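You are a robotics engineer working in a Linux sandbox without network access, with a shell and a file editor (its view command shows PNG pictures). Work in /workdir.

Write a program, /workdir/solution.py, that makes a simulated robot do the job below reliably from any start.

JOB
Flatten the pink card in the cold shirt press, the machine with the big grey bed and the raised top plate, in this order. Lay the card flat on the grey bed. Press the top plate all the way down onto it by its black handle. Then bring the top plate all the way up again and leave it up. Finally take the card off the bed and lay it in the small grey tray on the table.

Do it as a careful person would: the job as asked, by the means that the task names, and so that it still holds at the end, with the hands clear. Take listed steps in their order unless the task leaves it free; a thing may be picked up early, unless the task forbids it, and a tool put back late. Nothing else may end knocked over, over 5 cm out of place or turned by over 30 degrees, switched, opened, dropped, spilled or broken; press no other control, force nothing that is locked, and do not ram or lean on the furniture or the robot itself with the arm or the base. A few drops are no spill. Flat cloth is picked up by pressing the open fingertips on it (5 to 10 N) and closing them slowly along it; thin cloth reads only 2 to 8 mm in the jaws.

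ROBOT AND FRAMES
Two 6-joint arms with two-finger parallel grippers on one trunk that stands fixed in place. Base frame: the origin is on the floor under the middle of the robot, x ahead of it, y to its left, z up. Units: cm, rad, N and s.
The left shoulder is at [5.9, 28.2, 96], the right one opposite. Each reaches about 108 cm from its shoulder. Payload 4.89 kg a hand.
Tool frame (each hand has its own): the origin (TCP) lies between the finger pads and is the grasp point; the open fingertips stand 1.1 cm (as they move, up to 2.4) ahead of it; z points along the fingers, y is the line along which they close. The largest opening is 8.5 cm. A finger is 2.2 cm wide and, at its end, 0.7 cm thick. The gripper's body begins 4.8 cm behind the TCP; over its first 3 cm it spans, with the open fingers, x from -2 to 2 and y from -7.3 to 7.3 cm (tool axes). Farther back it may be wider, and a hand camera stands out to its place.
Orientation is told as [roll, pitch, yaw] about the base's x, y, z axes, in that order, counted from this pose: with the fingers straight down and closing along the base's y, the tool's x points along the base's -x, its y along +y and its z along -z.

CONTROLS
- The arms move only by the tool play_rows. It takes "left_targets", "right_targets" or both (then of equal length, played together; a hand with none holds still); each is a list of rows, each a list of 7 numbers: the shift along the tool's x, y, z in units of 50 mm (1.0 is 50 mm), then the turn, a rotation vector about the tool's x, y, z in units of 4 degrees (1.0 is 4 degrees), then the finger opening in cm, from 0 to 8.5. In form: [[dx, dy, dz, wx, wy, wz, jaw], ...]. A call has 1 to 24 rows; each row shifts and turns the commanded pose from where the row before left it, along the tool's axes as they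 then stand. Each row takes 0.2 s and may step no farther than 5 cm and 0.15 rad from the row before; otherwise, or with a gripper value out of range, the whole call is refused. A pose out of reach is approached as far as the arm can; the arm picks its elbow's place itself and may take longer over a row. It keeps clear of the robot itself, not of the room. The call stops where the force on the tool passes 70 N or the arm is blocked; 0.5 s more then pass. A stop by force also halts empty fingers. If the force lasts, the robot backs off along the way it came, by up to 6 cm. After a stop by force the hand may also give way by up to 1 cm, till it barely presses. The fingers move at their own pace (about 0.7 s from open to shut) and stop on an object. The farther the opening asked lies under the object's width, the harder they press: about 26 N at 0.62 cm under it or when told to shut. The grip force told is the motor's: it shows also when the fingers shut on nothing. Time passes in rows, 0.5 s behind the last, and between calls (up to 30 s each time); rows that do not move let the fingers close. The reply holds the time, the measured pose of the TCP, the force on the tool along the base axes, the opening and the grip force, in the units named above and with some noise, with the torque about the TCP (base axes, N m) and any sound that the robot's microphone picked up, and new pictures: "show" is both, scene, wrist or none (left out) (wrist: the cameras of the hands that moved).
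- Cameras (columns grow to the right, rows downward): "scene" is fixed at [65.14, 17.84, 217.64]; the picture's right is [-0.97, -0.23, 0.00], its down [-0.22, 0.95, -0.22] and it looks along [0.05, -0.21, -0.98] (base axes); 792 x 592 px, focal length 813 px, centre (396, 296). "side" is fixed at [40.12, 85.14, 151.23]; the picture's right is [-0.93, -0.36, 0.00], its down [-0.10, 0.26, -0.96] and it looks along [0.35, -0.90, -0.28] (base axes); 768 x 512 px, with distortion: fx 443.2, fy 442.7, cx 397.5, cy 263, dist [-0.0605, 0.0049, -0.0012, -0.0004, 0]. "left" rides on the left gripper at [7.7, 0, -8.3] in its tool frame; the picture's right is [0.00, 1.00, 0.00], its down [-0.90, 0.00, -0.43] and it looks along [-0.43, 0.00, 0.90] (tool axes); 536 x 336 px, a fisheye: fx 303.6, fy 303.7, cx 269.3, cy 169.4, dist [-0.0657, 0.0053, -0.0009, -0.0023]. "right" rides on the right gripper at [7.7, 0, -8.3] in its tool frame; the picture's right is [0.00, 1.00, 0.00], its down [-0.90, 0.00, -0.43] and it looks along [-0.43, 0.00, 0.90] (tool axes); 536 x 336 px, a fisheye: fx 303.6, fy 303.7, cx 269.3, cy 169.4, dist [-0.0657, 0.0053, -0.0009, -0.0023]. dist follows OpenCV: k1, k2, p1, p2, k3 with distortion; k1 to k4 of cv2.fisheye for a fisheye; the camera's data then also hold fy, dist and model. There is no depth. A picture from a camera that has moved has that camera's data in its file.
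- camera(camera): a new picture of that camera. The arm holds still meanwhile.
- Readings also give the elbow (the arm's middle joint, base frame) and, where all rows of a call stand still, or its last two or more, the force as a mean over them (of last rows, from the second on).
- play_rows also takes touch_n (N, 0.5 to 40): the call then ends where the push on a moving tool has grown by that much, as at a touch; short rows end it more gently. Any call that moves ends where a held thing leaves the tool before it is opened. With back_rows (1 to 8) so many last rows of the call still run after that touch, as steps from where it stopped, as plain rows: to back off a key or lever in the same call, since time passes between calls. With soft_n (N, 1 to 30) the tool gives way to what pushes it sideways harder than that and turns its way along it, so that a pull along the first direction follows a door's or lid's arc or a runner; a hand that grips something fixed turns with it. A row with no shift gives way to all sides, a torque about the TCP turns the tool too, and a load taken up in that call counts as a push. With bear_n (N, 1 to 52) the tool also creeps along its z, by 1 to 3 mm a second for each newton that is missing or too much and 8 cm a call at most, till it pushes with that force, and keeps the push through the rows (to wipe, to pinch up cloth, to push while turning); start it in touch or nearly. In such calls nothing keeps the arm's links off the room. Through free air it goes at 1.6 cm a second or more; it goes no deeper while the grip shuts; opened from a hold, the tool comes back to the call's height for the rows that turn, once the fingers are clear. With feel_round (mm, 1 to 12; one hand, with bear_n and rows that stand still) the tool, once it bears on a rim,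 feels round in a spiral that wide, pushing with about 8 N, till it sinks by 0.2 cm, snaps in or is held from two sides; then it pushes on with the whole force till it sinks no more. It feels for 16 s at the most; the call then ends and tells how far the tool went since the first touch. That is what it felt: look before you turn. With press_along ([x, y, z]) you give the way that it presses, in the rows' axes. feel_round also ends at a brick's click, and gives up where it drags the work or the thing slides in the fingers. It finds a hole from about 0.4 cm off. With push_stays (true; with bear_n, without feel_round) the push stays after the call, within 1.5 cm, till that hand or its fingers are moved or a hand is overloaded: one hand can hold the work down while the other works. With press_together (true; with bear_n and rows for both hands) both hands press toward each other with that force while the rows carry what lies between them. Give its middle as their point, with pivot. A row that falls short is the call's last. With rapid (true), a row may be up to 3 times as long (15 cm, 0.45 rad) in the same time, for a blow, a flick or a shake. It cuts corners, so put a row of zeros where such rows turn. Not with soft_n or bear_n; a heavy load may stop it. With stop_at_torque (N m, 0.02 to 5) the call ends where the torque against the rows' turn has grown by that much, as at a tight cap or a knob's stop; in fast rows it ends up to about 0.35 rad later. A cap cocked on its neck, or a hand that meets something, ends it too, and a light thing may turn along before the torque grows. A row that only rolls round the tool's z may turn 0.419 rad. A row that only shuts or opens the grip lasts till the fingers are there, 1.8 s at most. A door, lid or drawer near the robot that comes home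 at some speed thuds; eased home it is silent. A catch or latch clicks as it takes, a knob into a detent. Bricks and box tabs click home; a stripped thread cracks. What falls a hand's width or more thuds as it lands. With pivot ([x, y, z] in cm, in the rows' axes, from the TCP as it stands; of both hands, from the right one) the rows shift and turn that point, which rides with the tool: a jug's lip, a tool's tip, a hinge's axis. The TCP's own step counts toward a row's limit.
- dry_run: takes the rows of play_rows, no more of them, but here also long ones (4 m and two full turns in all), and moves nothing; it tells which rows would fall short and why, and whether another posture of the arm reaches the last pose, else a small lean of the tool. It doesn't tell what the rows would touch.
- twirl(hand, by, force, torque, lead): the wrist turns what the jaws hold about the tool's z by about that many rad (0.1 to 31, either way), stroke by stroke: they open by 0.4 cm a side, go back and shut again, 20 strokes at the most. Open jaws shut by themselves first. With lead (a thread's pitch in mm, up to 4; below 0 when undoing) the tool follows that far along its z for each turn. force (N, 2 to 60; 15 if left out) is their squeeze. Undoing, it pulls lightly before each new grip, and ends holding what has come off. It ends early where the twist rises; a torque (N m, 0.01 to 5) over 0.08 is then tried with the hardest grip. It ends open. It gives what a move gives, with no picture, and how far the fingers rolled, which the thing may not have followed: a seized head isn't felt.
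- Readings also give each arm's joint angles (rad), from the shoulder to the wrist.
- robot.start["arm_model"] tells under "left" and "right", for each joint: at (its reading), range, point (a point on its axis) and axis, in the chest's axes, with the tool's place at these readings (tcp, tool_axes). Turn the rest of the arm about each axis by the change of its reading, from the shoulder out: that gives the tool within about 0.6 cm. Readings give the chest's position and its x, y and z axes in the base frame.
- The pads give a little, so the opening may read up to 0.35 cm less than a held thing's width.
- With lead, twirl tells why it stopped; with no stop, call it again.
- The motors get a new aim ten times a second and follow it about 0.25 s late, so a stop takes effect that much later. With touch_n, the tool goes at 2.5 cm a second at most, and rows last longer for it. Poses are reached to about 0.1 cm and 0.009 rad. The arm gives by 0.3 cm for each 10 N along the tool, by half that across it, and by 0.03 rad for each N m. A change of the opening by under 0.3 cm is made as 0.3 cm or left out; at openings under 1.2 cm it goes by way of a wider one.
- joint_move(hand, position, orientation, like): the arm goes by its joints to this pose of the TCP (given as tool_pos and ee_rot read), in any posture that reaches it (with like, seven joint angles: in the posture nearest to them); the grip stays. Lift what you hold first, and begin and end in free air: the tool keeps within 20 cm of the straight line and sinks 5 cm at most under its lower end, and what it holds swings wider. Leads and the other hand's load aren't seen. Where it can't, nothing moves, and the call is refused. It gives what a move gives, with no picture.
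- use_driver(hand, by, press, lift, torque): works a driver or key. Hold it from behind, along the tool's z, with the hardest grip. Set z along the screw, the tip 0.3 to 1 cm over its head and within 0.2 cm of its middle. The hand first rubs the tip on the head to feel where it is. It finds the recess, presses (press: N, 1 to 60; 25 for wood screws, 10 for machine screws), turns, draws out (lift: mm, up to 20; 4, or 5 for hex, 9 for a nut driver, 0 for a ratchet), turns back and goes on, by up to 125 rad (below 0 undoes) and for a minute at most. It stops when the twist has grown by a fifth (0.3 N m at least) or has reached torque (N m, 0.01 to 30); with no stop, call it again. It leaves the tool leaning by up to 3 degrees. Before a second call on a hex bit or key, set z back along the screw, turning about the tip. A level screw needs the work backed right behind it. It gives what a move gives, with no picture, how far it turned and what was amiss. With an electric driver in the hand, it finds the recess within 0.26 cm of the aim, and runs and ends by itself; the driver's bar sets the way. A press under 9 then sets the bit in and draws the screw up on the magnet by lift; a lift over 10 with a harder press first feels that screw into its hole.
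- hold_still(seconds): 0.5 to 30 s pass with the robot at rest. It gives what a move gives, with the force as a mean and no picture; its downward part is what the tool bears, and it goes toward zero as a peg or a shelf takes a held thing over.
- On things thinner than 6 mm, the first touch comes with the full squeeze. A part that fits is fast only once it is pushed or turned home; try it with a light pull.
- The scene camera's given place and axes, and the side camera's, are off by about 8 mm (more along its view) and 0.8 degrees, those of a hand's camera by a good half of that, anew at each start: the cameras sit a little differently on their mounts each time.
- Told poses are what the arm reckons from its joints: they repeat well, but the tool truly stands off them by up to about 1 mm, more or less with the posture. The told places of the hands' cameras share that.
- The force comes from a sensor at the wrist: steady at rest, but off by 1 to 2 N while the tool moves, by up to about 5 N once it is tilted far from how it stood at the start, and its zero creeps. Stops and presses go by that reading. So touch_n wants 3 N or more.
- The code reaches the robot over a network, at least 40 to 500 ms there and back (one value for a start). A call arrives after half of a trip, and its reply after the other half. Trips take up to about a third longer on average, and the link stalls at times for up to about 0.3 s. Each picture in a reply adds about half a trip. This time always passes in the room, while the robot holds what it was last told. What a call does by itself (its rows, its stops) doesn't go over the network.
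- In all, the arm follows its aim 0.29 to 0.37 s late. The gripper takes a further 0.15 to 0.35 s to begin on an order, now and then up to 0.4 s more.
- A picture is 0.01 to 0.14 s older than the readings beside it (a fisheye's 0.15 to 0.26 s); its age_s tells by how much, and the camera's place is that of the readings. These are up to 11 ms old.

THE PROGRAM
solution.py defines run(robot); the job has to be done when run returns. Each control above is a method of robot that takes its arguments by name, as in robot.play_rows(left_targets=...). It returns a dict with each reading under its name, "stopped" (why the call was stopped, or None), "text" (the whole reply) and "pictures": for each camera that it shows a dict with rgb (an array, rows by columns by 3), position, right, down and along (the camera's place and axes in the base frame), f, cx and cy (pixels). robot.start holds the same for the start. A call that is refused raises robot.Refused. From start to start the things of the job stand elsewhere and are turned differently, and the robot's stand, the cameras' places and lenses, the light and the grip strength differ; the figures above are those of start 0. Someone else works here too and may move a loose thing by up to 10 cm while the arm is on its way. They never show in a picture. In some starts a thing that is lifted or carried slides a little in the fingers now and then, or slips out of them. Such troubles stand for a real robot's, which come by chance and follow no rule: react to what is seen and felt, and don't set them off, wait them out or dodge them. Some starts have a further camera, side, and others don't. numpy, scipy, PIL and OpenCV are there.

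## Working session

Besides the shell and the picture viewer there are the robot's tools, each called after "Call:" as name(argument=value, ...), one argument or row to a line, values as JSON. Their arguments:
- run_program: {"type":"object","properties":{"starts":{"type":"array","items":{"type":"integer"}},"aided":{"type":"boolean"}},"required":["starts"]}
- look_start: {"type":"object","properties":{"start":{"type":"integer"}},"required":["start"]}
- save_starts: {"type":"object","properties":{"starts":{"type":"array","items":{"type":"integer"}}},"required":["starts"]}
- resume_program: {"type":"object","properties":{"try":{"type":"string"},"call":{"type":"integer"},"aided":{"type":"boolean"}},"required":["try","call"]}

Start 0 reads:
time: 0.0
left_tool_pos: [51.28, 28.21, 122.94]
left_ee_rot: [0.0, 0.0, 0.0]
left_wrist_force: [0.0, 0.0, 0.0]
left_ft_torque: [0.0, 0.0, 0.0]
left_finger_gap: 8.51
left_gripper_force: 0.1
left_joint angles: [0.009, -0.066, 0.0, 1.412, 1.346, 1.571, 0.01]
left_elbow: [3.2, 41.29, 138.39]
right_tool_pos: [51.27, -28.18, 122.93]
right_ee_rot: [0.0, 0.0, 0.0]
right_wrist_force: [0.0, 0.0, 0.0]
right_ft_torque: [0.0, 0.0, 0.0]
right_finger_gap: 8.51
right_gripper_force: 0.1
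right_joint angles: [0.009, -0.066, 0.0, 1.412, 1.346, 1.571, 0.009]
right_elbow: [3.2, -41.32, 138.41]
chest position: [0.01, 0.02, 96.0]
chest axes: [[1.0, 0.0, 0.0], [0.0, 1.0, 0.0], [0.0, 0.0, 1.0]]
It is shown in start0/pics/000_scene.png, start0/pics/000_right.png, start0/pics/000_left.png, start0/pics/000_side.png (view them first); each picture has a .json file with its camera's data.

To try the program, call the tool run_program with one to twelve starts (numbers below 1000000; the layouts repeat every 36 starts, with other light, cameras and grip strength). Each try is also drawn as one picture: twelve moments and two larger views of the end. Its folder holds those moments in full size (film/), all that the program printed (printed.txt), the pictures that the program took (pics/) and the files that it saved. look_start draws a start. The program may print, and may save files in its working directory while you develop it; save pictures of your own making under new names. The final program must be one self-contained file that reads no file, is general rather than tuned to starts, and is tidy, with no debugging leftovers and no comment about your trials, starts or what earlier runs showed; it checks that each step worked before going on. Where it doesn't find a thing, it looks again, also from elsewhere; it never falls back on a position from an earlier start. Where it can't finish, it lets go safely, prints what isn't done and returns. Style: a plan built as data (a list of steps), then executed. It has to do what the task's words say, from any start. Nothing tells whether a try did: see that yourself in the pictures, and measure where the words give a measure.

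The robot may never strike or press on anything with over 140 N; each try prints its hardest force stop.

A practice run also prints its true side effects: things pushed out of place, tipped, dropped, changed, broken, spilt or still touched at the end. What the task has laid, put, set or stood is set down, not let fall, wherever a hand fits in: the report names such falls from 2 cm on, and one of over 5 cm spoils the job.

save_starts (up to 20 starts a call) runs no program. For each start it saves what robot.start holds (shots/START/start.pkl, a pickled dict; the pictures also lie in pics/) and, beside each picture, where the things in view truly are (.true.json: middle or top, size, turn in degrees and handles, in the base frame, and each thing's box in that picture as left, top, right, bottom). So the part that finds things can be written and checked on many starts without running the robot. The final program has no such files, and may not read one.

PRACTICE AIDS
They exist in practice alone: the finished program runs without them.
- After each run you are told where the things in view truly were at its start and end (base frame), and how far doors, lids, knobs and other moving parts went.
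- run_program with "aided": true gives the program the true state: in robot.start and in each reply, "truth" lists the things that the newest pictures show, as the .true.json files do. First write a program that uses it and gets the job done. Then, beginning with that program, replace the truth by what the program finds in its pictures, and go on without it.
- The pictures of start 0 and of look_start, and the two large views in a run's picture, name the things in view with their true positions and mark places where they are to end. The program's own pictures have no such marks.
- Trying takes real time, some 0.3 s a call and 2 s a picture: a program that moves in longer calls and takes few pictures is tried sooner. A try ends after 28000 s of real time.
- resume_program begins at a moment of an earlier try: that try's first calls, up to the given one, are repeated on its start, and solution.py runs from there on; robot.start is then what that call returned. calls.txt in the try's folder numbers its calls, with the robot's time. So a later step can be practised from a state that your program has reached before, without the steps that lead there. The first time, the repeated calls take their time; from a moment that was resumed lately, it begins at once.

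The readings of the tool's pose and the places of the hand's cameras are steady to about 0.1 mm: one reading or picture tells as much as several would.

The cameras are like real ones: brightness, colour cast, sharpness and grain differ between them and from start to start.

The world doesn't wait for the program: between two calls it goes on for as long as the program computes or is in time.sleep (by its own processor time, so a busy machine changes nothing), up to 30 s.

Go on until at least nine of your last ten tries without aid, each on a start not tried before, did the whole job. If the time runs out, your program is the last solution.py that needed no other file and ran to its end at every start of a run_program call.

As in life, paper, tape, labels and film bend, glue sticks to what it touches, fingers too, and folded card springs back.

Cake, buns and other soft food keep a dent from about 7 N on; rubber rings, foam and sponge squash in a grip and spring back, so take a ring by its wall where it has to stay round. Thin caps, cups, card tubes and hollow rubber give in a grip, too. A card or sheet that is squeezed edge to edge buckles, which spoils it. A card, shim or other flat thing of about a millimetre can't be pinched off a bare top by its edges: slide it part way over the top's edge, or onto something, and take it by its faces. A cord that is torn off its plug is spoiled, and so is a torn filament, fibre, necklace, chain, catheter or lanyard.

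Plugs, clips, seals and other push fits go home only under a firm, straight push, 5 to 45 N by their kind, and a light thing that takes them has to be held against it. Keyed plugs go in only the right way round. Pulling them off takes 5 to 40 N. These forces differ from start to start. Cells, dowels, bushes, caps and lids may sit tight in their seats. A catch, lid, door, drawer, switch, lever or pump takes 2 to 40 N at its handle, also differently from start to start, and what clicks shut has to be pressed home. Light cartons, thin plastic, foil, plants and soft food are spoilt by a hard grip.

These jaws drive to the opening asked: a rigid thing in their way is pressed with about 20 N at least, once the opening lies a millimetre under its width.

```bash
cd /workdir; ls -laR . | head -50; cat start0/pics/*.json; nproc; python3 --version
```

```text
.:
total 16
drwxr-xr-x  4 agent agent 4096 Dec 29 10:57 .
drwxr-xr-x 22 root  root  4096 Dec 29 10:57 ..
drwxr-xr-x  2 agent agent 4096 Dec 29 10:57 pics
drwxr-xr-x  3 agent agent 4096 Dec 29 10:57 start0

./pics:
total 8
drwxr-xr-x 2 agent agent 4096 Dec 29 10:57 .
drwxr-xr-x 4 agent agent 4096 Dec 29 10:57 ..

./start0:
total 12
drwxr-xr-x 3 agent agent 4096 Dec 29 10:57 .
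drwxr-xr-x 4 agent agent 4096 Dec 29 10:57 ..
drwxr-xr-x 2 agent agent 4096 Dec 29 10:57 pics

./start0/pics:
total 1688
drwxr-xr-x 2 agent agent   4096 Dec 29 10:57 .
drwxr-xr-x 3 agent agent   4096 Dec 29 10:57 ..
-rw-r--r-- 1 agent agent    271 Jan  1  1970 000_left.json
-rw-r--r-- 1 agent agent 235405 Jan  1  1970 000_left.png
-rw-r--r-- 1 agent agent    271 Jan  1  1970 000_right.json
-rw-r--r-- 1 agent agent 240555 Jan  1  1970 000_right.png
-rw-r--r-- 1 agent agent    197 Jan  1  1970 000_scene.json
-rw-r--r-- 1 agent agent 637734 Jan  1  1970 000_scene.png
-rw-r--r-- 1 agent agent    277 Jan  1  1970 000_side.json
-rw-r--r-- 1 agent agent 584065 Jan  1  1970 000_side.png
{"position": [43.54, 28.15, 131.25], "right": [-0.0019, 1.0, 0.0011], "down": [0.9023, 0.0013, 0.4313], "along": [0.4313, 0.0017, -0.9023], "f": 303.6, "cx": 269.3, "cy": 169.4, "fy": 303.7, "dist": [-0.0657, 0.0053, -0.0009, -0.0023], "model": "fisheye", "age_s": 0.234}{"position": [43.56, -28.2, 131.28], "right": [-0.0021, 1.0, 0.0007], "down": [0.9022, 0.0015, 0.4313], "along": [0.4313, 0.0015, -0.9022], "f": 303.6, "cx": 269.3, "cy": 169.4, "fy": 303.7, "dist": [-0.0657, 0.0053, -0.0009, -0.0023], "model": "fisheye", "age_s": 0.221}{"position": [65.14, 17.84, 217.64], "right": [-0.9731, -0.2303, 0.0], "down": [-0.2248, 0.9498, -0.2175], "along": [0.0501, -0.2117, -0.9761], "f": 813.3, "cx": 396.0, "cy": 296.0, "age_s": 0.065}{"position": [40.12, 85.14, 151.23], "right": [-0.9331, -0.3596, 0.0], "down": [-0.0999, 0.2593, -0.9606], "along": [0.3455, -0.8963, -0.2779], "f": 443.2, "cx": 397.5, "cy": 263.0, "fy": 442.7, "dist": [-0.0605, 0.0049, -0.0012, -0.0004, 0], "model": "radial", "age_s": 0.056}2
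Python 3.13.15
```

View /workdir/start0/pics/000_scene.png

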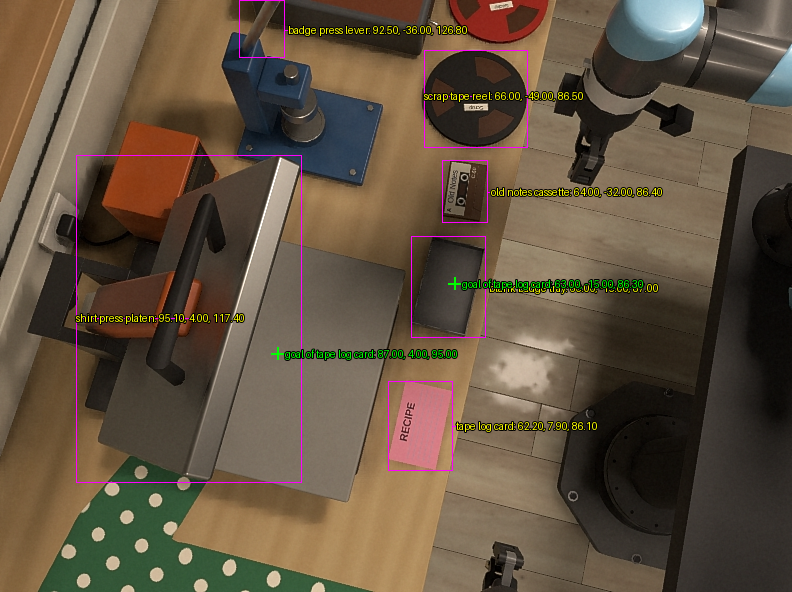

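View /workdir/start0/pics/000_side.png

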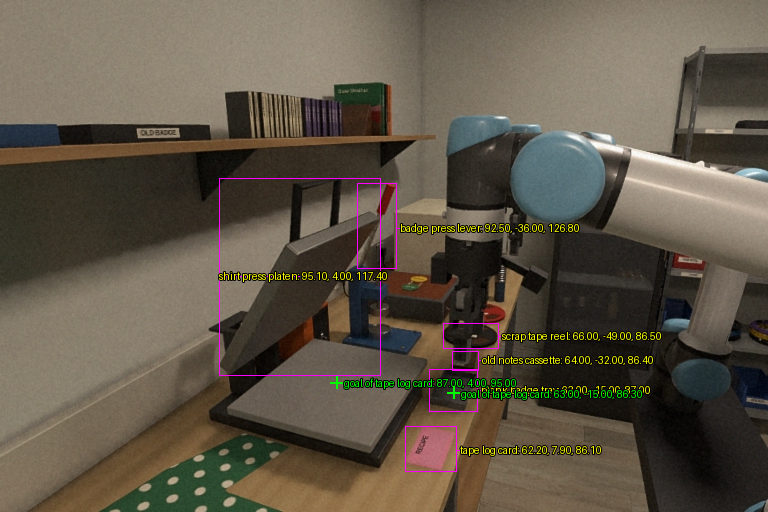

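View /workdir/start0/pics/000_left.png

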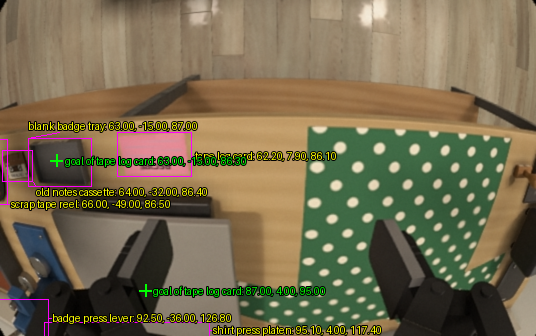

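View /workdir/start0/pics/000_right.png

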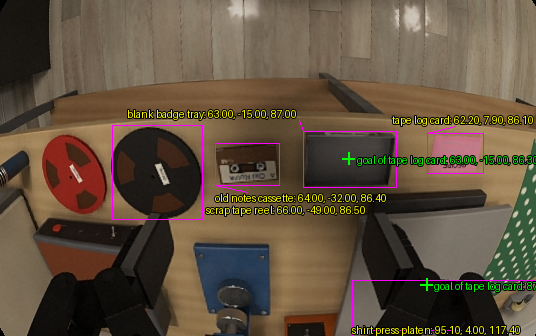

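Call:
save_starts(
  starts=[0,1,2,3,4,5,6,7,8,9,10,11,12,13,14,15,16,17,18,19],
)

```text
shots/0: start.pkl, pics/000_scene.true.json, pics/000_right.true.json, pics/000_left.true.json, pics/000_side.true.json
shots/1: start.pkl, pics/000_scene.true.json, pics/000_right.true.json, pics/000_left.true.json, pics/000_side.true.json
shots/2: start.pkl, pics/000_scene.true.json, pics/000_right.true.json, pics/000_left.true.json, pics/000_side.true.json
shots/3: start.pkl, pics/000_scene.true.json, pics/000_right.true.json, pics/000_left.true.json, pics/000_side.true.json
shots/4: start.pkl, pics/000_scene.true.json, pics/000_right.true.json, pics/000_left.true.json, pics/000_side.true.json
shots/5: start.pkl, pics/000_scene.true.json, pics/000_right.true.json, pics/000_left.true.json, pics/000_side.true.json
shots/6: start.pkl, pics/000_scene.true.json, pics/000_right.true.json, pics/000_left.true.json, pics/000_side.true.json
shots/7: start.pkl, pics/000_scene.true.json, pics/000_right.true.json, pics/000_left.true.json, pics/000_side.true.json
shots/8: start.pkl, pics/000_scene.true.json, pics/000_right.true.json, pics/000_left.true.json, pics/000_side.true.json
shots/9: start.pkl, pics/000_scene.true.json, pics/000_right.true.json, pics/000_left.true.json, pics/000_side.true.json
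shots/10: start.pkl, pics/000_scene.true.json, pics/000_right.true.json, pics/000_left.true.json, pics/000_side.true.json
shots/11: start.pkl, pics/000_scene.true.json, pics/000_right.true.json, pics/000_left.true.json, pics/000_side.true.json
shots/12: start.pkl, pics/000_scene.true.json, pics/000_right.true.json, pics/000_left.true.json, pics/000_side.true.json
shots/13: start.pkl, pics/000_scene.true.json, pics/000_right.true.json, pics/000_left.true.json, pics/000_side.true.json
shots/14: start.pkl, pics/000_scene.true.json, pics/000_right.true.json, pics/000_left.true.json, pics/000_side.true.json
shots/15: start.pkl, pics/000_scene.true.json, pics/000_right.true.json, pics/000_left.true.json, pics/000_side.true.json
shots/16: start.pkl, pics/000_scene.true.json, pics/000_right.true.json, pics/000_left.true.json, pics/000_side.true.json
shots/17: start.pkl, pics/000_scene.true.json, pics/000_right.true.json, pics/000_left.true.json, pics/000_side.true.json
shots/18: start.pkl, pics/000_scene.true.json, pics/000_right.true.json, pics/000_left.true.json, pics/000_side.true.json
shots/19: start.pkl, pics/000_scene.true.json, pics/000_right.true.json, pics/000_left.true.json, pics/000_side.true.json
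```

```bash
cd /workdir; ls shots/0 shots/0/pics; cat shots/0/pics/000_scene.true.json; echo; cat shots/0/pics/000_side.true.json; echo; python3 -c "
import pickle
d=pickle.load(open('shots/0/start.pkl','rb'))
for k,v in d.items():
    if k=='pictures':
        for c,p in v.items(): print(c,{a:(b if a!='rgb' else b.shape) for a,b in p.items()})
    else: print(k,':',v)
"; pip list 2>/dev/null
```

```text
shots/0:
pics
start.pkl

shots/0/pics:
000_left.json
000_left.png
000_left.true.json
000_right.json
000_right.png
000_right.true.json
000_scene.json
000_scene.png
000_scene.true.json
000_side.json
000_side.png
000_side.true.json
{"time_s": 0.0, "things": [{"name": "tape log card", "centre": [62.2, 7.9, 86.1], "size": [12.7, 7.6, 0.2], "yaw": -89.0, "tilt": 0, "foot_top_z": [86.0, 86.2], "box": [388, 381, 452, 470]}, {"name": "shirt press bed", "top": [87.0, 4.0, 95.0], "size": [35.0, 33.0], "yaw": -90.0}, {"name": "shirt press platen", "centre": [95.1, 4.0, 117.4], "handles": [[88.5, 4.0, 141.1]], "moves": "turns", "axis": [0.0, 1.0, 0.0], "pivot": [110.5, 4.0, 101.0], "now": 55.0, "shut_open": [0.0, 55.0], "box": [76, 155, 301, 482]}, {"name": "blank badge tray", "top": [63.0, -15.0, 86.3], "size": [14.2, 8.2], "yaw": -90.0}, {"name": "old notes cassette", "centre": [64.0, -32.0, 86.4], "size": [10.0, 6.4, 0.9], "yaw": -85.0, "tilt": 0, "foot_top_z": [86.0, 86.9], "box": [442, 160, 487, 222]}, {"name": "blank badge tray", "centre": [63.0, -15.0, 87.0], "size": [15.0, 9.0, 2.0], "yaw": -90.0, "tilt": 0, "foot_top_z": [86.0, 88.0], "box": [411, 236, 485, 337]}, {"name": "badge press lever", "centre": [92.5, -36.0, 126.8], "handles": [[90.2, -36.0, 132.0]], "moves": "turns", "axis": [0.0, -1.0, 0.0], "pivot": [100.0, -36.0, 109.0], "now": -0.0, "shut_open": [0.0, 60.0],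 "box": [239, 0, 284, 57]}, {"name": "scrap tape reel", "centre": [66.0, -49.0, 86.5], "size": [17.8, 17.8, 1.0], "yaw": 15.0, "tilt": 0, "foot_top_z": [86.0, 87.0], "box": [424, 50, 527, 147]}]}
{"time_s": 0.0, "things": [{"name": "tape log card", "centre": [62.2, 7.9, 86.1], "size": [12.7, 7.6, 0.2], "yaw": -89.0, "tilt": 0, "foot_top_z": [86.0, 86.2], "box": [405, 426, 456, 471]}, {"name": "shirt press bed", "top": [87.0, 4.0, 95.0], "size": [35.0, 33.0], "yaw": -90.0}, {"name": "shirt press platen", "centre": [95.1, 4.0, 117.4], "handles": [[88.5, 4.0, 141.1]], "moves": "turns", "axis": [0.0, 1.0, 0.0], "pivot": [110.5, 4.0, 101.0], "now": 55.0, "shut_open": [0.0, 55.0], "box": [219, 178, 380, 375]}, {"name": "blank badge tray", "top": [63.0, -15.0, 86.3], "size": [14.2, 8.2], "yaw": -90.0}, {"name": "old notes cassette", "centre": [64.0, -32.0, 86.4], "size": [10.0, 6.4, 0.9], "yaw": -85.0, "tilt": 0, "foot_top_z": [86.0, 86.9], "box": [452, 351, 478, 370]}, {"name": "blank badge tray", "centre": [63.0, -15.0, 87.0], "size": [15.0, 9.0, 2.0], "yaw": -90.0, "tilt": 0, "foot_top_z": [86.0, 88.0], "box": [429, 369, 477, 411]}, {"name": "badge press lever", "centre": [92.5, -36.0, 126.8], "handles": [[90.2, -36.0, 132.0]], "moves": "turns", "axis": [0.0, -1.0, 0.0], "pivot": [100.0, -36.0, 109.0], "now": -0.0, "shut_open": [0.0, 60.0], "box": [357, 183, 396, 268]}, {"name": "scrap tape reel", "centre": [66.0, -49.0, 86.5], "size": [17.8, 17.8, 1.0], "yaw": 15.0, "tilt": 0, "foot_top_z": [86.0, 87.0], "box": [443, 323, 498, 348]}]}
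stopped : None
text : time: 0.0
left_tool_pos: [51.28, 28.21, 122.94]
left_ee_rot: [0.0, 0.0, 0.0]
left_wrist_force: [0.0, 0.0, 0.0]
left_ft_torque: [0.0, 0.0, 0.0]
left_finger_gap: 8.51
left_gripper_force: 0.1
left_joint angles: [0.009, -0.066, 0.0, 1.412, 1.346, 1.571, 0.01]
left_elbow: [3.2, 41.29, 138.39]
right_tool_pos: [51.27, -28.18, 122.93]
right_ee_rot: [0.0, 0.0, 0.0]
right_wrist_force: [0.0, 0.0, 0.0]
right_ft_torque: [0.0, 0.0, 0.0]
right_finger_gap: 8.51
right_gripper_force: 0.1
right_joint angles: [0.009, -0.066, 0.0, 1.412, 1.346, 1.571, 0.009]
right_elbow: [3.2, -41.32, 138.41]
chest position: [0.01, 0.02, 96.0]
chest axes: [[1.0, 0.0, 0.0], [0.0, 1.0, 0.0], [0.0, 0.0, 1.0]]
time : 0.0
left_tool_pos : [51.28, 28.21, 122.94]
left_ee_rot : [0.0, 0.0, 0.0]
left_wrist_force : [0.0, 0.0, 0.0]
left_ft_torque : [0.0, 0.0, 0.0]
left_finger_gap : 8.51
left_gripper_force : 0.1
left_joint angles : [0.009, -0.066, 0.0, 1.412, 1.346, 1.571, 0.01]
left_elbow : [3.2, 41.29, 138.39]
right_tool_pos : [51.27, -28.18, 122.93]
right_ee_rot : [0.0, 0.0, 0.0]
right_wrist_force : [0.0, 0.0, 0.0]
right_ft_torque : [0.0, 0.0, 0.0]
right_finger_gap : 8.51
right_gripper_force : 0.1
right_joint angles : [0.009, -0.066, 0.0, 1.412, 1.346, 1.571, 0.009]
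right_elbow : [3.2, -41.32, 138.41]
chest position : [0.01, 0.02, 96.0]
chest axes : [[1.0, 0.0, 0.0], [0.0, 1.0, 0.0], [0.0, 0.0, 1.0]]
scene {'position': array([ 65.14,  17.84, 217.64]), 'right': array([-0.9731, -0.2303,  0.    ]), 'down': array([-0.2248,  0.9498, -0.2175]), 'along': array([ 0.0501, -0.2117, -0.9761]), 'f': 813.3, 'cx': 396.0, 'cy': 296.0, 'age_s': 0.065, 'rgb': (592, 792, 3)}
right {'position': array([ 43.56, -28.2 , 131.28]), 'right': array([-2.1e-03,  1.0e+00,  7.0e-04]), 'down': array([0.9022, 0.0015, 0.4313]), 'along': array([ 0.4313,  0.0015, -0.9022]), 'f': 303.6, 'cx': 269.3, 'cy': 169.4, 'fy': 303.7, 'dist': array([-0.0657,  0.0053, -0.0009, -0.0023]), 'model': 'fisheye', 'age_s': 0.221, 'rgb': (336, 536, 3)}
left {'position': array([ 43.54,  28.15, 131.25]), 'right': array([-0.0019,  1.    ,  0.0011]), 'down': array([0.9023, 0.0013, 0.4313]), 'along': array([ 0.4313,  0.0017, -0.9023]), 'f': 303.6, 'cx': 269.3, 'cy': 169.4, 'fy': 303.7, 'dist': array([-0.0657,  0.0053, -0.0009, -0.0023]), 'model': 'fisheye', 'age_s': 0.234, 'rgb': (336, 536, 3)}
side {'position': array([ 40.12,  85.14, 151.23]), 'right': array([-0.9331, -0.3596,  0.    ]), 'down': array([-0.0999,  0.2593, -0.9606]), 'along': array([ 0.3455, -0.8963, -0.2779]), 'f': 443.2, 'cx': 397.5, 'cy': 263.0, 'fy': 442.7, 'dist': array([-0.0605,  0.0049, -0.0012, -0.0004,  0.    ]), 'model': 'radial', 'age_s': 0.056, 'rgb': (512, 768, 3)}
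arm_model : {'left': {'at': [0.00908, -0.06615, 0.0, 1.41197, 1.34547, 1.57132, 0.00977], 'range': [[-2.96706, 2.96706], [-1.65806, 1.95477], [0.0, 0.0], [0.03491, 2.86234], [-1.15192, 4.76475], [-2.96706, 2.96706], [-3.05433, 3.05433]], 'point': [[6.0, 42.0, 0.0], [5.88, 28.2, 0.0], [5.88, 28.2, 0.0], [3.18, 41.33, 42.41], [41.39, 40.98, 51.15], [41.28, 28.28, 51.15], [51.27, 28.19, 41.15]], 'axis': [[0.0, 0.0, -1.0], [0.0091, 1.0, 0.0], [0.0, 0.0, 0.0], [0.0091, 1.0, 0.0], [-0.0091, -1.0, 0.0], [1.0, -0.0091, -0.0004], [0.0004, -0.0006, 1.0]], 'slides': [False, False, False, False, False, False, False], 'tcp': [51.27, 28.2, 26.94], 'tool_axes': [[-1.0, -0.0008, 0.0004], [-0.0008, 1.0, 0.0006], [-0.0004, 0.0006, -1.0]]}, 'right': {'at': [0.00908, -0.06615, 0.0, 1.41215, 1.34582, 1.5708, 0.00838], 'range': [[-2.96706, 2.96706], [-1.65806, 1.95477], [0.0, 0.0], [0.03491, 2.86234], [-1.15192, 4.76475], [-2.96706, 2.96706], [-3.05433, 3.05433]], 'point': [[6.0, -42.0, 0.0], [5.87, -28.2, 0.0], [5.87, -28.2, 0.0], [3.18, -41.33, 42.41], [41.4, -40.98, 51.14], [41.28, -28.28, 51.14], [51.28, -28.19, 41.14]], 'axis': [[0.0, 0.0, 1.0], [-0.0091, 1.0, 0.0], [0.0, 0.0, 0.0], [-0.0091, 1.0, 0.0], [0.0091, -1.0, 0.0], [-1.0, -0.0091, 0.0002], [-0.0002, 0.0, -1.0]], 'slides': [False, False, False, False, False, False, False], 'tcp': [51.28, -28.19, 26.94], 'tool_axes': [[-1.0, -0.0007, 0.0002], [-0.0007, 1.0, 0.0], [-0.0002, 0.0, -1.0]]}}
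```

Call:
save_starts(
  starts=[20,21,22,23,24,25,26,27,28,29,30,31,32,33,34,35],
)

```text
shots/20: start.pkl, pics/000_scene.true.json, pics/000_right.true.json, pics/000_left.true.json, pics/000_side.true.json
shots/21: start.pkl, pics/000_scene.true.json, pics/000_right.true.json, pics/000_left.true.json, pics/000_side.true.json
shots/22: start.pkl, pics/000_scene.true.json, pics/000_right.true.json, pics/000_left.true.json, pics/000_side.true.json
shots/23: start.pkl, pics/000_scene.true.json, pics/000_right.true.json, pics/000_left.true.json, pics/000_side.true.json
shots/24: start.pkl, pics/000_scene.true.json, pics/000_right.true.json, pics/000_left.true.json, pics/000_side.true.json
shots/25: start.pkl, pics/000_scene.true.json, pics/000_right.true.json, pics/000_left.true.json, pics/000_side.true.json
shots/26: start.pkl, pics/000_scene.true.json, pics/000_right.true.json, pics/000_left.true.json, pics/000_side.true.json
shots/27: start.pkl, pics/000_scene.true.json, pics/000_right.true.json, pics/000_left.true.json, pics/000_side.true.json
shots/28: start.pkl, pics/000_scene.true.json, pics/000_right.true.json, pics/000_left.true.json, pics/000_side.true.json
shots/29: start.pkl, pics/000_scene.true.json, pics/000_right.true.json, pics/000_left.true.json, pics/000_side.true.json
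shots/30: start.pkl, pics/000_scene.true.json, pics/000_right.true.json, pics/000_left.true.json, pics/000_side.true.json
shots/31: start.pkl, pics/000_scene.true.json, pics/000_right.true.json, pics/000_left.true.json, pics/000_side.true.json
shots/32: start.pkl, pics/000_scene.true.json, pics/000_right.true.json, pics/000_left.true.json, pics/000_side.true.json
shots/33: start.pkl, pics/000_scene.true.json, pics/000_right.true.json, pics/000_left.true.json, pics/000_side.true.json
shots/34: start.pkl, pics/000_scene.true.json, pics/000_right.true.json, pics/000_left.true.json, pics/000_side.true.json
shots/35: start.pkl, pics/000_scene.true.json, pics/000_right.true.json, pics/000_left.true.json, pics/000_side.true.json
```

```bash
cd /workdir; mkdir -p dev; cat > dev/summ.py <<'E'
import pickle,json,glob,sys
import numpy as np
for s in range(36):
    d=pickle.load(open(f'shots/{s}/start.pkl','rb'))
    th={}
    for f in glob.glob(f'shots/{s}/pics/*.true.json'):
        for t in json.load(open(f))['things']:
            th[t['name']+('/top' if 'top' in t else '')]=t
    print('---',s,list(d['pictures']),d['left_tool_pos'],d['right_tool_pos'],d['chest position'],d['pictures']['scene']['position'])
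    for k,t in th.items():
        if 'card' in k or 'shirt' in k or 'tray' in k:
            print('   ',k,{a:b for a,b in t.items() if a not in('name','box','moves','tilt')})
    print('    others',[ (k,t.get('centre')) for k,t in th.items() if not('card' in k or 'shirt' in k or 'tray' in k)])
E
python3 dev/summ.py | head -150
```

```text
--- 0 ['scene', 'right', 'left', 'side'] [51.28, 28.21, 122.94] [51.27, -28.18, 122.93] [0.01, 0.02, 96.0] [ 65.14  17.84 217.64]
    tape log card {'centre': [62.2, 7.9, 86.1], 'size': [12.7, 7.6, 0.2], 'yaw': -89.0, 'foot_top_z': [86.0, 86.2]}
    shirt press bed/top {'top': [87.0, 4.0, 95.0], 'size': [35.0, 33.0], 'yaw': -90.0}
    shirt press platen {'centre': [95.1, 4.0, 117.4], 'handles': [[88.5, 4.0, 141.1]], 'axis': [0.0, 1.0, 0.0], 'pivot': [110.5, 4.0, 101.0], 'now': 55.0, 'shut_open': [0.0, 55.0]}
    blank badge tray/top {'top': [63.0, -15.0, 86.3], 'size': [14.2, 8.2], 'yaw': -90.0}
    blank badge tray {'centre': [63.0, -15.0, 87.0], 'size': [15.0, 9.0, 2.0], 'yaw': -90.0, 'foot_top_z': [86.0, 88.0]}
    others [('old notes cassette', [64.0, -32.0, 86.4]), ('badge press lever', [92.5, -36.0, 126.8]), ('scrap tape reel', [66.0, -49.0, 86.5])]
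--- 1 ['scene', 'right', 'left', 'side'] [51.23, 28.23, 122.93] [51.29, -28.19, 122.93] [0.0, -0.01, 96.0] [ 44.99  -3.38 215.56]
    tape log card {'centre': [64.0, 4.7, 86.1], 'size': [12.7, 7.6, 0.2], 'yaw': 108.0, 'foot_top_z': [86.0, 86.2]}
    shirt press bed/top {'top': [87.0, 4.0, 95.0], 'size': [35.0, 33.0], 'yaw': -90.0}
    shirt press platen {'centre': [95.1, 4.0, 117.4], 'handles': [[88.5, 4.0, 141.1]], 'axis': [0.0, 1.0, 0.0], 'pivot': [110.5, 4.0, 101.0], 'now': 55.0, 'shut_open': [0.0, 55.0]}
    blank badge tray/top {'top': [63.0, -15.0, 86.3], 'size': [14.2, 8.2], 'yaw': -90.0}
    blank badge tray {'centre': [63.0, -15.0, 87.0], 'size': [15.0, 9.0, 2.0], 'yaw': -90.0, 'foot_top_z': [86.0, 88.0]}
    others [('old notes cassette', [64.0, -32.0, 86.4]), ('badge press lever', [92.5, -36.0, 126.8]), ('scrap tape reel', [66.0, -49.0, 86.5])]
--- 2 ['scene', 'right', 'left', 'side'] [51.34, 28.28, 122.91] [51.25, -28.18, 122.96] [0.01, -0.0, 96.02] [ 54.8   32.81 211.24]
    tape log card {'centre': [62.5, 8.1, 86.1], 'size': [12.7, 7.6, 0.2], 'yaw': -10.0, 'foot_top_z': [86.0, 86.2]}
    shirt press bed/top {'top': [87.0, -1.0, 95.0], 'size': [35.0, 33.0], 'yaw': -90.0}
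    shirt press platen {'centre': [95.1, -1.0, 117.4], 'handles': [[88.5, -1.0, 141.1]], 'axis': [0.0, 1.0, 0.0], 'pivot': [110.5, -1.0, 101.0], 'now': 55.0, 'shut_open': [0.0, 55.0]}
    blank badge tray/top {'top': [63.0, -20.0, 86.3], 'size': [14.2, 8.2], 'yaw': -90.0}
    blank badge tray {'centre': [63.0, -20.0, 87.0], 'size': [15.0, 9.0, 2.0], 'yaw': -90.0, 'foot_top_z': [86.0, 88.0]}
    others [('old notes cassette', [64.0, -37.0, 86.4]), ('badge press lever', [92.5, -41.0, 126.8])]
--- 3 ['scene', 'right', 'left', 'side'] [51.28, 28.2, 122.96] [51.25, -28.17, 122.93] [-0.0, 0.0, 95.99] [ 66.53  18.87 220.2 ]
    tape log card {'centre': [61.2, 15.2, 86.1], 'size': [12.7, 7.6, 0.2], 'yaw': -59.0, 'foot_top_z': [86.0, 86.2]}
    shirt press bed/top {'top': [87.0, 9.0, 95.0], 'size': [35.0, 33.0], 'yaw': -90.0}
    shirt press platen {'centre': [95.1, 9.0, 117.4], 'handles': [[88.5, 9.0, 141.1]], 'axis': [0.0, 1.0, 0.0], 'pivot': [110.5, 9.0, 101.0], 'now': 55.0, 'shut_open': [0.0, 55.0]}
    blank badge tray/top {'top': [63.0, -10.0, 86.3], 'size': [14.2, 8.2], 'yaw': -90.0}
    blank badge tray {'centre': [63.0, -10.0, 87.0], 'size': [15.0, 9.0, 2.0], 'yaw': -90.0, 'foot_top_z': [86.0, 88.0]}
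    others [('old notes cassette', [64.0, -27.0, 86.4]), ('badge press lever', [92.5, -31.0, 126.8]), ('scrap tape reel', [66.0, -44.0, 86.5])]
--- 4 ['scene', 'right', 'left', 'side'] [51.27, 28.21, 122.97] [51.27, -28.19, 122.95] [-0.01, 0.01, 96.0] [ 55.05   5.57 217.74]
    tape log card {'centre': [64.5, 8.4, 86.1], 'size': [12.7, 7.6, 0.2], 'yaw': 79.0, 'foot_top_z': [86.0, 86.2]}
    shirt press bed/top {'top': [87.0, 4.0, 95.0], 'size': [35.0, 33.0], 'yaw': -90.0}
    shirt press platen {'centre': [95.1, 4.0, 117.4], 'handles': [[88.5, 4.0, 141.1]], 'axis': [0.0, 1.0, 0.0], 'pivot': [110.5, 4.0, 101.0], 'now': 55.0, 'shut_open': [0.0, 55.0]}
    blank badge tray/top {'top': [63.0, -15.0, 86.3], 'size': [14.2, 8.2], 'yaw': -90.0}
    blank badge tray {'centre': [63.0, -15.0, 87.0], 'size': [15.0, 9.0, 2.0], 'yaw': -90.0, 'foot_top_z': [86.0, 88.0]}
    others [('old notes cassette', [64.0, -32.0, 86.4]), ('badge press lever', [92.5, -36.0, 126.8]), ('scrap tape reel', [66.0, -49.0, 86.5])]
--- 5 ['scene', 'right', 'left', 'side'] [51.25, 28.16, 122.94] [51.19, -28.2, 123.02] [0.01, 0.01, 96.02] [ 64.59   4.37 221.87]
    tape log card {'centre': [61.2, 15.5, 86.1], 'size': [12.7, 7.6, 0.2], 'yaw': 133.0, 'foot_top_z': [86.0, 86.2]}
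    shirt press bed/top {'top': [87.0, 9.0, 95.0], 'size': [35.0, 33.0], 'yaw': -90.0}
    shirt press platen {'centre': [95.1, 9.0, 117.4], 'handles': [[88.5, 9.0, 141.1]], 'axis': [0.0, 1.0, 0.0], 'pivot': [110.5, 9.0, 101.0], 'now': 55.0, 'shut_open': [0.0, 55.0]}
    blank badge tray/top {'top': [63.0, -10.0, 86.3], 'size': [14.2, 8.2], 'yaw': -90.0}
    blank badge tray {'centre': [63.0, -10.0, 87.0], 'size': [15.0, 9.0, 2.0], 'yaw': -90.0, 'foot_top_z': [86.0, 88.0]}
    others [('old notes cassette', [64.0, -27.0, 86.4]), ('badge press lever', [92.5, -31.0, 126.8]), ('scrap tape reel', [66.0, -44.0, 86.5])]
--- 6 ['scene', 'right', 'left', 'side'] [51.3, 28.26, 122.96] [51.28, -28.2, 122.95] [-0.0, 0.0, 95.99] [ 53.11 -25.74 214.68]
    tape log card {'centre': [61.2, 10.7, 86.1], 'size': [12.7, 7.6, 0.2], 'yaw': 172.0, 'foot_top_z': [86.0, 86.2]}
    shirt press bed/top {'top': [87.0, 4.0, 95.0], 'size': [35.0, 33.0], 'yaw': -90.0}
    shirt press platen {'centre': [95.1, 4.0, 117.4], 'handles': [[88.5, 4.0, 141.1]], 'axis': [0.0, 1.0, 0.0], 'pivot': [110.5, 4.0, 101.0], 'now': 55.0, 'shut_open': [0.0, 55.0]}
    blank badge tray/top {'top': [63.0, -15.0, 86.3], 'size': [14.2, 8.2], 'yaw': -90.0}
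    blank badge tray {'centre': [63.0, -15.0, 87.0], 'size': [15.0, 9.0, 2.0], 'yaw': -90.0, 'foot_top_z': [86.0, 88.0]}
    others [('old notes cassette', [64.0, -32.0, 86.4]), ('badge press lever', [92.5, -36.0, 126.8]), ('scrap tape reel', [66.0, -49.0, 86.5])]
--- 7 ['scene', 'right', 'left', 'side'] [51.31, 28.23, 122.92] [51.2, -28.19, 122.93] [-0.0, -0.01, 96.0] [ 62.5   -2.65 218.19]
    tape log card {'centre': [61.6, 5.9, 86.1], 'size': [12.7, 7.6, 0.2], 'yaw': -20.0, 'foot_top_z': [86.0, 86.2]}
    shirt press bed/top {'top': [87.0, -1.0, 95.0], 'size': [35.0, 33.0], 'yaw': -90.0}
    shirt press platen {'centre': [95.1, -1.0, 117.4], 'handles': [[88.5, -1.0, 141.1]], 'axis': [0.0, 1.0, 0.0], 'pivot': [110.5, -1.0, 101.0], 'now': 55.0, 'shut_open': [0.0, 55.0]}
    blank badge tray/top {'top': [63.0, -20.0, 86.3], 'size': [14.2, 8.2], 'yaw': -90.0}
    blank badge tray {'centre': [63.0, -20.0, 87.0], 'size': [15.0, 9.0, 2.0], 'yaw': -90.0, 'foot_top_z': [86.0, 88.0]}
    others [('old notes cassette', [64.0, -37.0, 86.4]), ('badge press lever', [92.5, -41.0, 126.8])]
--- 8 ['scene', 'right', 'left', 'side'] [51.32, 28.21, 122.93] [51.29, -28.18, 122.91] [-0.01, 0.01, 96.01] [ 51.31 -12.97 219.09]
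    tape log card {'centre': [62.0, 17.5, 86.1], 'size': [12.7, 7.6, 0.2], 'yaw': 5.0, 'foot_top_z': [86.0, 86.2]}
    shirt press bed/top {'top': [87.0, 9.0, 95.0], 'size': [35.0, 33.0], 'yaw': -90.0}
    shirt press platen {'centre': [95.1, 9.0, 117.4], 'handles': [[88.5, 9.0, 141.1]], 'axis': [0.0, 1.0, 0.0], 'pivot': [110.5, 9.0, 101.0], 'now': 55.0, 'shut_open': [0.0, 55.0]}
    blank badge tray/top {'top': [63.0, -10.0, 86.3], 'size': [14.2, 8.2], 'yaw': -90.0}
    blank badge tray {'centre': [63.0, -10.0, 87.0], 'size': [15.0, 9.0, 2.0], 'yaw': -90.0, 'foot_top_z': [86.0, 88.0]}
    others [('old notes cassette', [64.0, -27.0, 86.4]), ('badge press lever', [92.5, -31.0, 126.8]), ('scrap tape reel', [66.0, -44.0, 86.5])]
--- 9 ['scene', 'right', 'left', 'side'] [51.28, 28.2, 122.92] [51.25, -28.24, 122.88] [0.0, 0.01, 95.99] [ 48.8   26.03 215.3 ]
    tape log card {'centre': [63.0, 16.2, 86.1], 'size': [12.7, 7.6, 0.2], 'yaw': -126.0, 'foot_top_z': [86.0, 86.2]}
    shirt press bed/top {'top': [87.0, 9.0, 95.0], 'size': [35.0, 33.0], 'yaw': -90.0}
    shirt press platen {'centre': [95.1, 9.0, 117.4], 'handles': [[88.5, 9.0, 141.1]], 'axis': [0.0, 1.0, 0.0], 'pivot': [110.5, 9.0, 101.0], 'now': 55.0, 'shut_open': [0.0, 55.0]}
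    blank badge tray/top {'top': [63.0, -10.0, 86.3], 'size': [14.2, 8.2], 'yaw': -90.0}
    blank badge tray {'centre': [63.0, -10.0, 87.0], 'size': [15.0, 9.0, 2.0], 'yaw': -90.0, 'foot_top_z': [86.0, 88.0]}
    others [('old notes cassette', [64.0, -27.0, 86.4]), ('badge press lever', [92.5, -31.0, 126.8]), ('scrap tape reel', [66.0, -44.0, 86.5])]
--- 10 ['scene', 'right', 'left', 'side'] [51.29, 28.21, 122.96] [51.33, -28.16, 122.86] [-0.02, -0.01, 96.0] [ 61.93  -4.76 221.03]
    tape log card {'centre': [63.2, 15.3, 86.1], 'size': [12.7, 7.6, 0.2], 'yaw': 89.0, 'foot_top_z': [86.0, 86.2]}
    shirt press bed/top {'top': [87.0, 9.0, 95.0], 'size': [35.0, 33.0], 'yaw': -90.0}
    shirt press platen {'centre': [95.1, 9.0, 117.4], 'handles': [[88.5, 9.0, 141.1]], 'axis': [0.0, 1.0, 0.0], 'pivot': [110.5, 9.0, 101.0], 'now': 55.0, 'shut_open': [0.0, 55.0]}
    blank badge tray/top {'top': [63.0, -10.0, 86.3], 'size': [14.2, 8.2], 'yaw': -90.0}
    blank badge tray {'centre': [63.0, -10.0, 87.0], 'size': [15.0, 9.0, 2.0], 'yaw': -90.0, 'foot_top_z': [86.0, 88.0]}
    others [('old notes cassette', [64.0, -27.0, 86.4]), ('badge press lever', [92.5, -31.0, 126.8]), ('scrap tape reel', [66.0, -44.0, 86.5])]
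--- 11 ['scene', 'right', 'left', 'side'] [51.23, 28.14, 122.94] [51.25, -28.22, 122.97] [0.0, 0.01, 96.0] [ 67.    20.93 219.18]
    tape log card {'centre': [63.6, 8.1, 86.1], 'size': [12.7, 7.6, 0.2], 'yaw': -100.0, 'foot_top_z': [86.0, 86.2]}
    shirt press bed/top {'top': [87.0, 9.0, 95.0], 'size': [35.0, 33.0], 'yaw': -90.0}
    shirt press platen {'centre': [95.1, 9.0, 117.4], 'handles': [[88.5, 9.0, 141.1]], 'axis': [0.0, 1.0, 0.0], 'pivot': [110.5, 9.0, 101.0], 'now': 55.0, 'shut_open': [0.0, 55.0]}
    blank badge tray/top {'top': [63.0, -10.0, 86.3], 'size': [14.2, 8.2], 'yaw': -90.0}
    blank badge tray {'centre': [63.0, -10.0, 87.0], 'size': [15.0, 9.0, 2.0], 'yaw': -90.0, 'foot_top_z': [86.0, 88.0]}
    others [('old notes cassette', [64.0, -27.0, 86.4]), ('badge press lever', [92.5, -31.0, 126.8]), ('scrap tape reel', [66.0, -44.0, 86.5])]
--- 12 ['scene', 'right', 'left', 'side'] [51.25, 28.19, 122.94] [51.3, -28.24, 122.95] [0.0, 0.01, 95.99] [ 42.33  -6.64 214.03]
    tape log card {'centre': [62.5, -4.5, 86.1], 'size': [12.7, 7.6, 0.2], 'yaw': 17.0, 'foot_top_z': [86.0, 86.2]}
    shirt press bed/top {'top': [87.0, -1.0, 95.0], 'size': [35.0, 33.0], 'yaw': -90.0}
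    shirt press platen {'centre': [95.1, -1.0, 117.4], 'handles': [[88.5, -1.0, 141.1]], 'axis': [0.0, 1.0, 0.0], 'pivot': [110.5, -1.0, 101.0], 'now': 55.0, 'shut_open': [0.0, 55.0]}
    blank badge tray/top {'top': [63.0, -20.0, 86.3], 'size': [14.2, 8.2], 'yaw': -90.0}
    blank badge tray {'centre': [63.0, -20.0, 87.0], 'size': [15.0, 9.0, 2.0], 'yaw': -90.0, 'foot_top_z': [86.0, 88.0]}
    others [('old notes cassette', [64.0, -37.0, 86.4]), ('badge press lever', [92.5, -41.0, 126.8])]
--- 13 ['scene', 'right', 'left', 'side'] [51.29, 28.19, 122.97] [51.24, -28.19, 122.98] [-0.02, -0.01, 96.0] [ 60.91 -17.7  216.39]
    tape log card {'centre': [61.7, 3.7, 86.1], 'size': [12.7, 7.6, 0.2], 'yaw': -49.0, 'foot_top_z': [86.0, 86.2]}
    shirt press bed/top {'top': [87.0, -1.0, 95.0], 'size': [35.0, 33.0], 'yaw': -90.0}
    shirt press platen {'centre': [95.1, -1.0, 117.4], 'handles': [[88.5, -1.0, 141.1]], 'axis': [0.0, 1.0, 0.0], 'pivot': [110.5, -1.0, 101.0], 'now': 55.0, 'shut_open': [0.0, 55.0]}
    blank badge tray/top {'top': [63.0, -20.0, 86.3], 'size': [14.2, 8.2], 'yaw': -90.0}
    blank badge tray {'centre': [63.0, -20.0, 87.0], 'size': [15.0, 9.0, 2.0], 'yaw': -90.0, 'foot_top_z': [86.0, 88.0]}
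    others [('old notes cassette', [64.0, -37.0, 86.4]), ('badge press lever', [92.5, -41.0, 126.8])]
--- 14 ['scene', 'right', 'left', 'side'] [51.27, 28.19, 122.95] [51.28, -28.19, 122.96] [-0.01, 0.03, 95.97] [ 57.82  -8.28 218.33]
    tape log card {'centre': [62.1, 9.1, 86.1], 'size': [12.7, 7.6, 0.2], 'yaw': 47.0, 'foot_top_z': [86.0, 86.2]}
    shirt press bed/top {'top': [87.0, 4.0, 95.0], 'size': [35.0, 33.0], 'yaw': -90.0}
    shirt press platen {'centre': [95.1, 4.0, 117.4], 'handles': [[88.5, 4.0, 141.1]], 'axis': [0.0, 1.0, 0.0], 'pivot': [110.5, 4.0, 101.0], 'now': 55.0, 'shut_open': [0.0, 55.0]}
    blank badge tray/top {'top': [63.0, -15.0, 86.3], 'size': [14.2, 8.2], 'yaw': -90.0}
    blank badge tray {'centre': [63.0, -15.0, 87.0], 'size': [15.0, 9.0, 2.0], 'yaw': -90.0, 'foot_top_z': [86.0, 88.0]}
    others [('old notes cassette', [64.0, -32.0, 86.4]), ('badge press lever', [92.5, -36.0, 126.8]), ('scrap tape reel', [66.0, -49.0, 86.5])]
--- 15 ['scene', 'right', 'left', 'side'] [51.21, 28.15, 122.98] [51.27, -28.21, 122.91] [-0.0, 0.02, 96.0] [ 62.28   1.84 218.26]
    tape log card {'centre': [62.4, -3.6, 86.1], 'size': [12.7, 7.6, 0.2], 'yaw': -141.0, 'foot_top_z': [86.0, 86.2]}
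    shirt press bed/top {'top': [87.0, -1.0, 95.0], 'size': [35.0, 33.0], 'yaw': -90.0}
    shirt press platen {'centre': [95.1, -1.0, 117.4], 'handles': [[88.5, -1.0, 141.1]], 'axis': [0.0, 1.0, 0.0], 'pivot': [110.5, -1.0, 101.0], 'now': 55.0, 'shut_open': [0.0, 55.0]}
    blank badge tray/top {'top': [63.0, -20.0, 86.3], 'size': [14.2, 8.2], 'yaw': -90.0}
    blank badge tray {'centre': [63.0, -20.0, 87.0], 'size': [15.0, 9.0, 2.0], 'yaw': -90.0, 'foot_top_z': [86.0, 88.0]}
    others [('old notes cassette', [64.0, -37.0, 86.4]), ('badge press lever', [92.5, -41.0, 126.8])]
--- 16 ['scene', 'right', 'left', 'side'] [51.29, 28.18, 122.96] [51.25, -28.14, 122.95] [-0.0, 0.01, 95.98] [ 67.53  -9.4  218.18]
    tape log card {'centre': [63.4, -0.5, 86.1], 'size': [12.7, 7.6, 0.2], 'yaw': -68.0, 'foot_top_z': [86.0, 86.2]}
    shirt press bed/top {'top': [87.0, -1.0, 95.0], 'size': [35.0, 33.0], 'yaw': -90.0}
    shirt press platen {'centre': [95.1, -1.0, 117.4], 'handles': [[88.5, -1.0, 141.1]], 'axis': [0.0, 1.0, 0.0], 'pivot': [110.5, -1.0, 101.0], 'now': 55.0, 'shut_open': [0.0, 55.0]}
    blank badge tray/top {'top': [63.0, -20.0, 86.3], 'size': [14.2, 8.2], 'yaw': -90.0}
    blank badge tray {'centre': [63.0, -20.0, 87.0], 'size': [15.0, 9.0, 2.0], 'yaw': -90.0, 'foot_top_z': [86.0, 88.0]}
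    others [('old notes cassette', [64.0, -37.0, 86.4]), ('badge press lever', [92.5, -41.0, 126.8])]
--- 17 ['scene', 'right', 'left', 'side'] [51.25, 28.25, 122.91] [51.28, -28.2, 122.97] [-0.02, 0.03, 95.99] [ 56.   -31.99 211.75]
    tape log card {'centre': [62.4, 2.6, 86.1], 'size': [12.7, 7.6, 0.2], 'yaw': -153.0, 'foot_top_z': [86.0, 86.2]}
    shirt press bed/top {'top': [87.0, -1.0, 95.0], 'size': [35.0, 33.0], 'yaw': -90.0}
    shirt press platen {'centre': [95.1, -1.0, 117.4], 'handles': [[88.5, -1.0, 141.1]], 'axis': [0.0, 1.0, 0.0], 'pivot': [110.5, -1.0, 101.0], 'now': 55.0, 'shut_open': [0.0, 55.0]}
    blank badge tray/top {'top': [63.0, -20.0, 86.3], 'size': [14.2, 8.2], 'yaw': -90.0}
    blank badge tray {'centre': [63.0, -20.0, 87.0], 'size': [15.0, 9.0, 2.0], 'yaw': -90.0, 'foot_top_z': [86.0, 88.0]}
    others [('old notes cassette', [64.0, -37.0, 86.4]), ('badge press lever', [92.5, -41.0, 126.8])]
--- 18 ['scene', 'right', 'left', 'side'] [51.27, 28.21, 122.93] [51.27, -28.21, 122.97] [0.0, 0.0, 96.01] [ 64.47 -16.78 216.92]
    tape log card {'centre': [59.3, -3.7, 86.1], 'size': [12.7, 7.6, 0.2], 'yaw': 82.0, 'foot_top_z': [86.0, 86.2]}
    shirt press bed/top {'top': [87.0, -1.0, 95.0], 'size': [35.0, 33.0], 'yaw': -90.0}
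    shirt press platen {'centre': [95.1, -1.0, 117.4], 'handles': [[88.5, -1.0, 141.1]], 'axis': [0.0, 1.0, 0.0], 'pivot': [110.5, -1.0, 101.0], 'now': 55.0, 'shut_open': [0.0, 55.0]}
    blank badge tray/top {'top': [63.0, -20.0, 86.3], 'size': [14.2, 8.2], 'yaw': -90.0}
    blank badge tray {'centre': [63.0, -20.0, 87.0], 'size': [15.0, 9.0, 2.0], 'yaw': -90.0, 'foot_top_z': [86.0, 88.0]}
    others [('old notes cassette', [64.0, -37.0, 86.4]), ('badge press lever', [92.5, -41.0, 126.8])]
--- 19 ['scene', 'right', 'left', 'side'] [51.26, 28.22, 122.94] [51.25, -28.16, 122.95] [-0.02, 0.0, 95.98] [ 69.54  38.56 213.25]
    tape log card {'centre': [68.3, 11.8, 86.1], 'size': [12.7, 7.6, 0.2], 'yaw': 57.0, 'foot_top_z': [86.0, 86.2]}
    shirt press bed/top {'top': [92.0, 9.0, 95.0], 'size': [35.0, 33.0], 'yaw': -90.0}
    shirt press platen {'centre': [100.1, 9.0, 117.4], 'handles': [[93.5, 9.0, 141.1]], 'axis': [0.0, 1.0, 0.0], 'pivot': [115.5, 9.0, 101.0], 'now': 55.0, 'shut_open': [0.0, 55.0]}
    blank badge tray/top {'top': [68.0, -10.0, 86.3], 'size': [14.2, 8.2], 'yaw': -90.0}
    blank badge tray {'centre': [68.0, -10.0, 87.0], 'size': [15.0, 9.0, 2.0], 'yaw': -90.0, 'foot_top_z': [86.0, 88.0]}
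    others [('old notes cassette', [69.0, -27.0, 86.4]), ('scrap tape reel', [71.0, -44.0, 86.5])]
--- 20 ['scene', 'right', 'left', 'side'] [51.29, 28.22, 122.94] [51.27, -28.18, 122.95] [0.0, 0.01, 96.01] [ 60.48  -5.26 217.9 ]
    tape log card {'centre': [61.6, -3.2, 86.1], 'size': [12.7, 7.6, 0.2], 'yaw': 57.0, 'foot_top_z': [86.0, 86.2]}
    shirt press bed/top {'top': [87.0, -1.0, 95.0], 'size': [35.0, 33.0], 'yaw': -90.0}
    shirt press platen {'centre': [95.1, -1.0, 117.4], 'handles': [[88.5, -1.0, 141.1]], 'axis': [0.0, 1.0, 0.0], 'pivot': [110.5, -1.0, 101.0], 'now': 55.0, 'shut_open': [0.0, 55.0]}
    blank badge tray/top {'top': [63.0, -20.0, 86.3], 'size': [14.2, 8.2], 'yaw': -90.0}
    blank badge tray {'centre': [63.0, -20.0, 87.0], 'size': [15.0, 9.0, 2.0], 'yaw': -90.0, 'foot_top_z': [86.0, 88.0]}
    others [('old notes cassette', [64.0, -37.0, 86.4]), ('badge press lever', [92.5, -41.0, 126.8])]
--- 21 ['scene', 'right', 'left', 'side'] [51.23, 28.2, 122.93] [51.27, -28.19, 122.92] [0.02, -0.01, 95.98] [ 66.33  13.56 217.59]
    tape log card {'centre': [62.8, 0.7, 86.1], 'size': [12.7, 7.6, 0.2], 'yaw': -134.0, 'foot_top_z': [86.0, 86.2]}
    shirt press bed/top {'top': [87.0, -1.0, 95.0], 'size': [35.0, 33.0], 'yaw': -90.0}
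```

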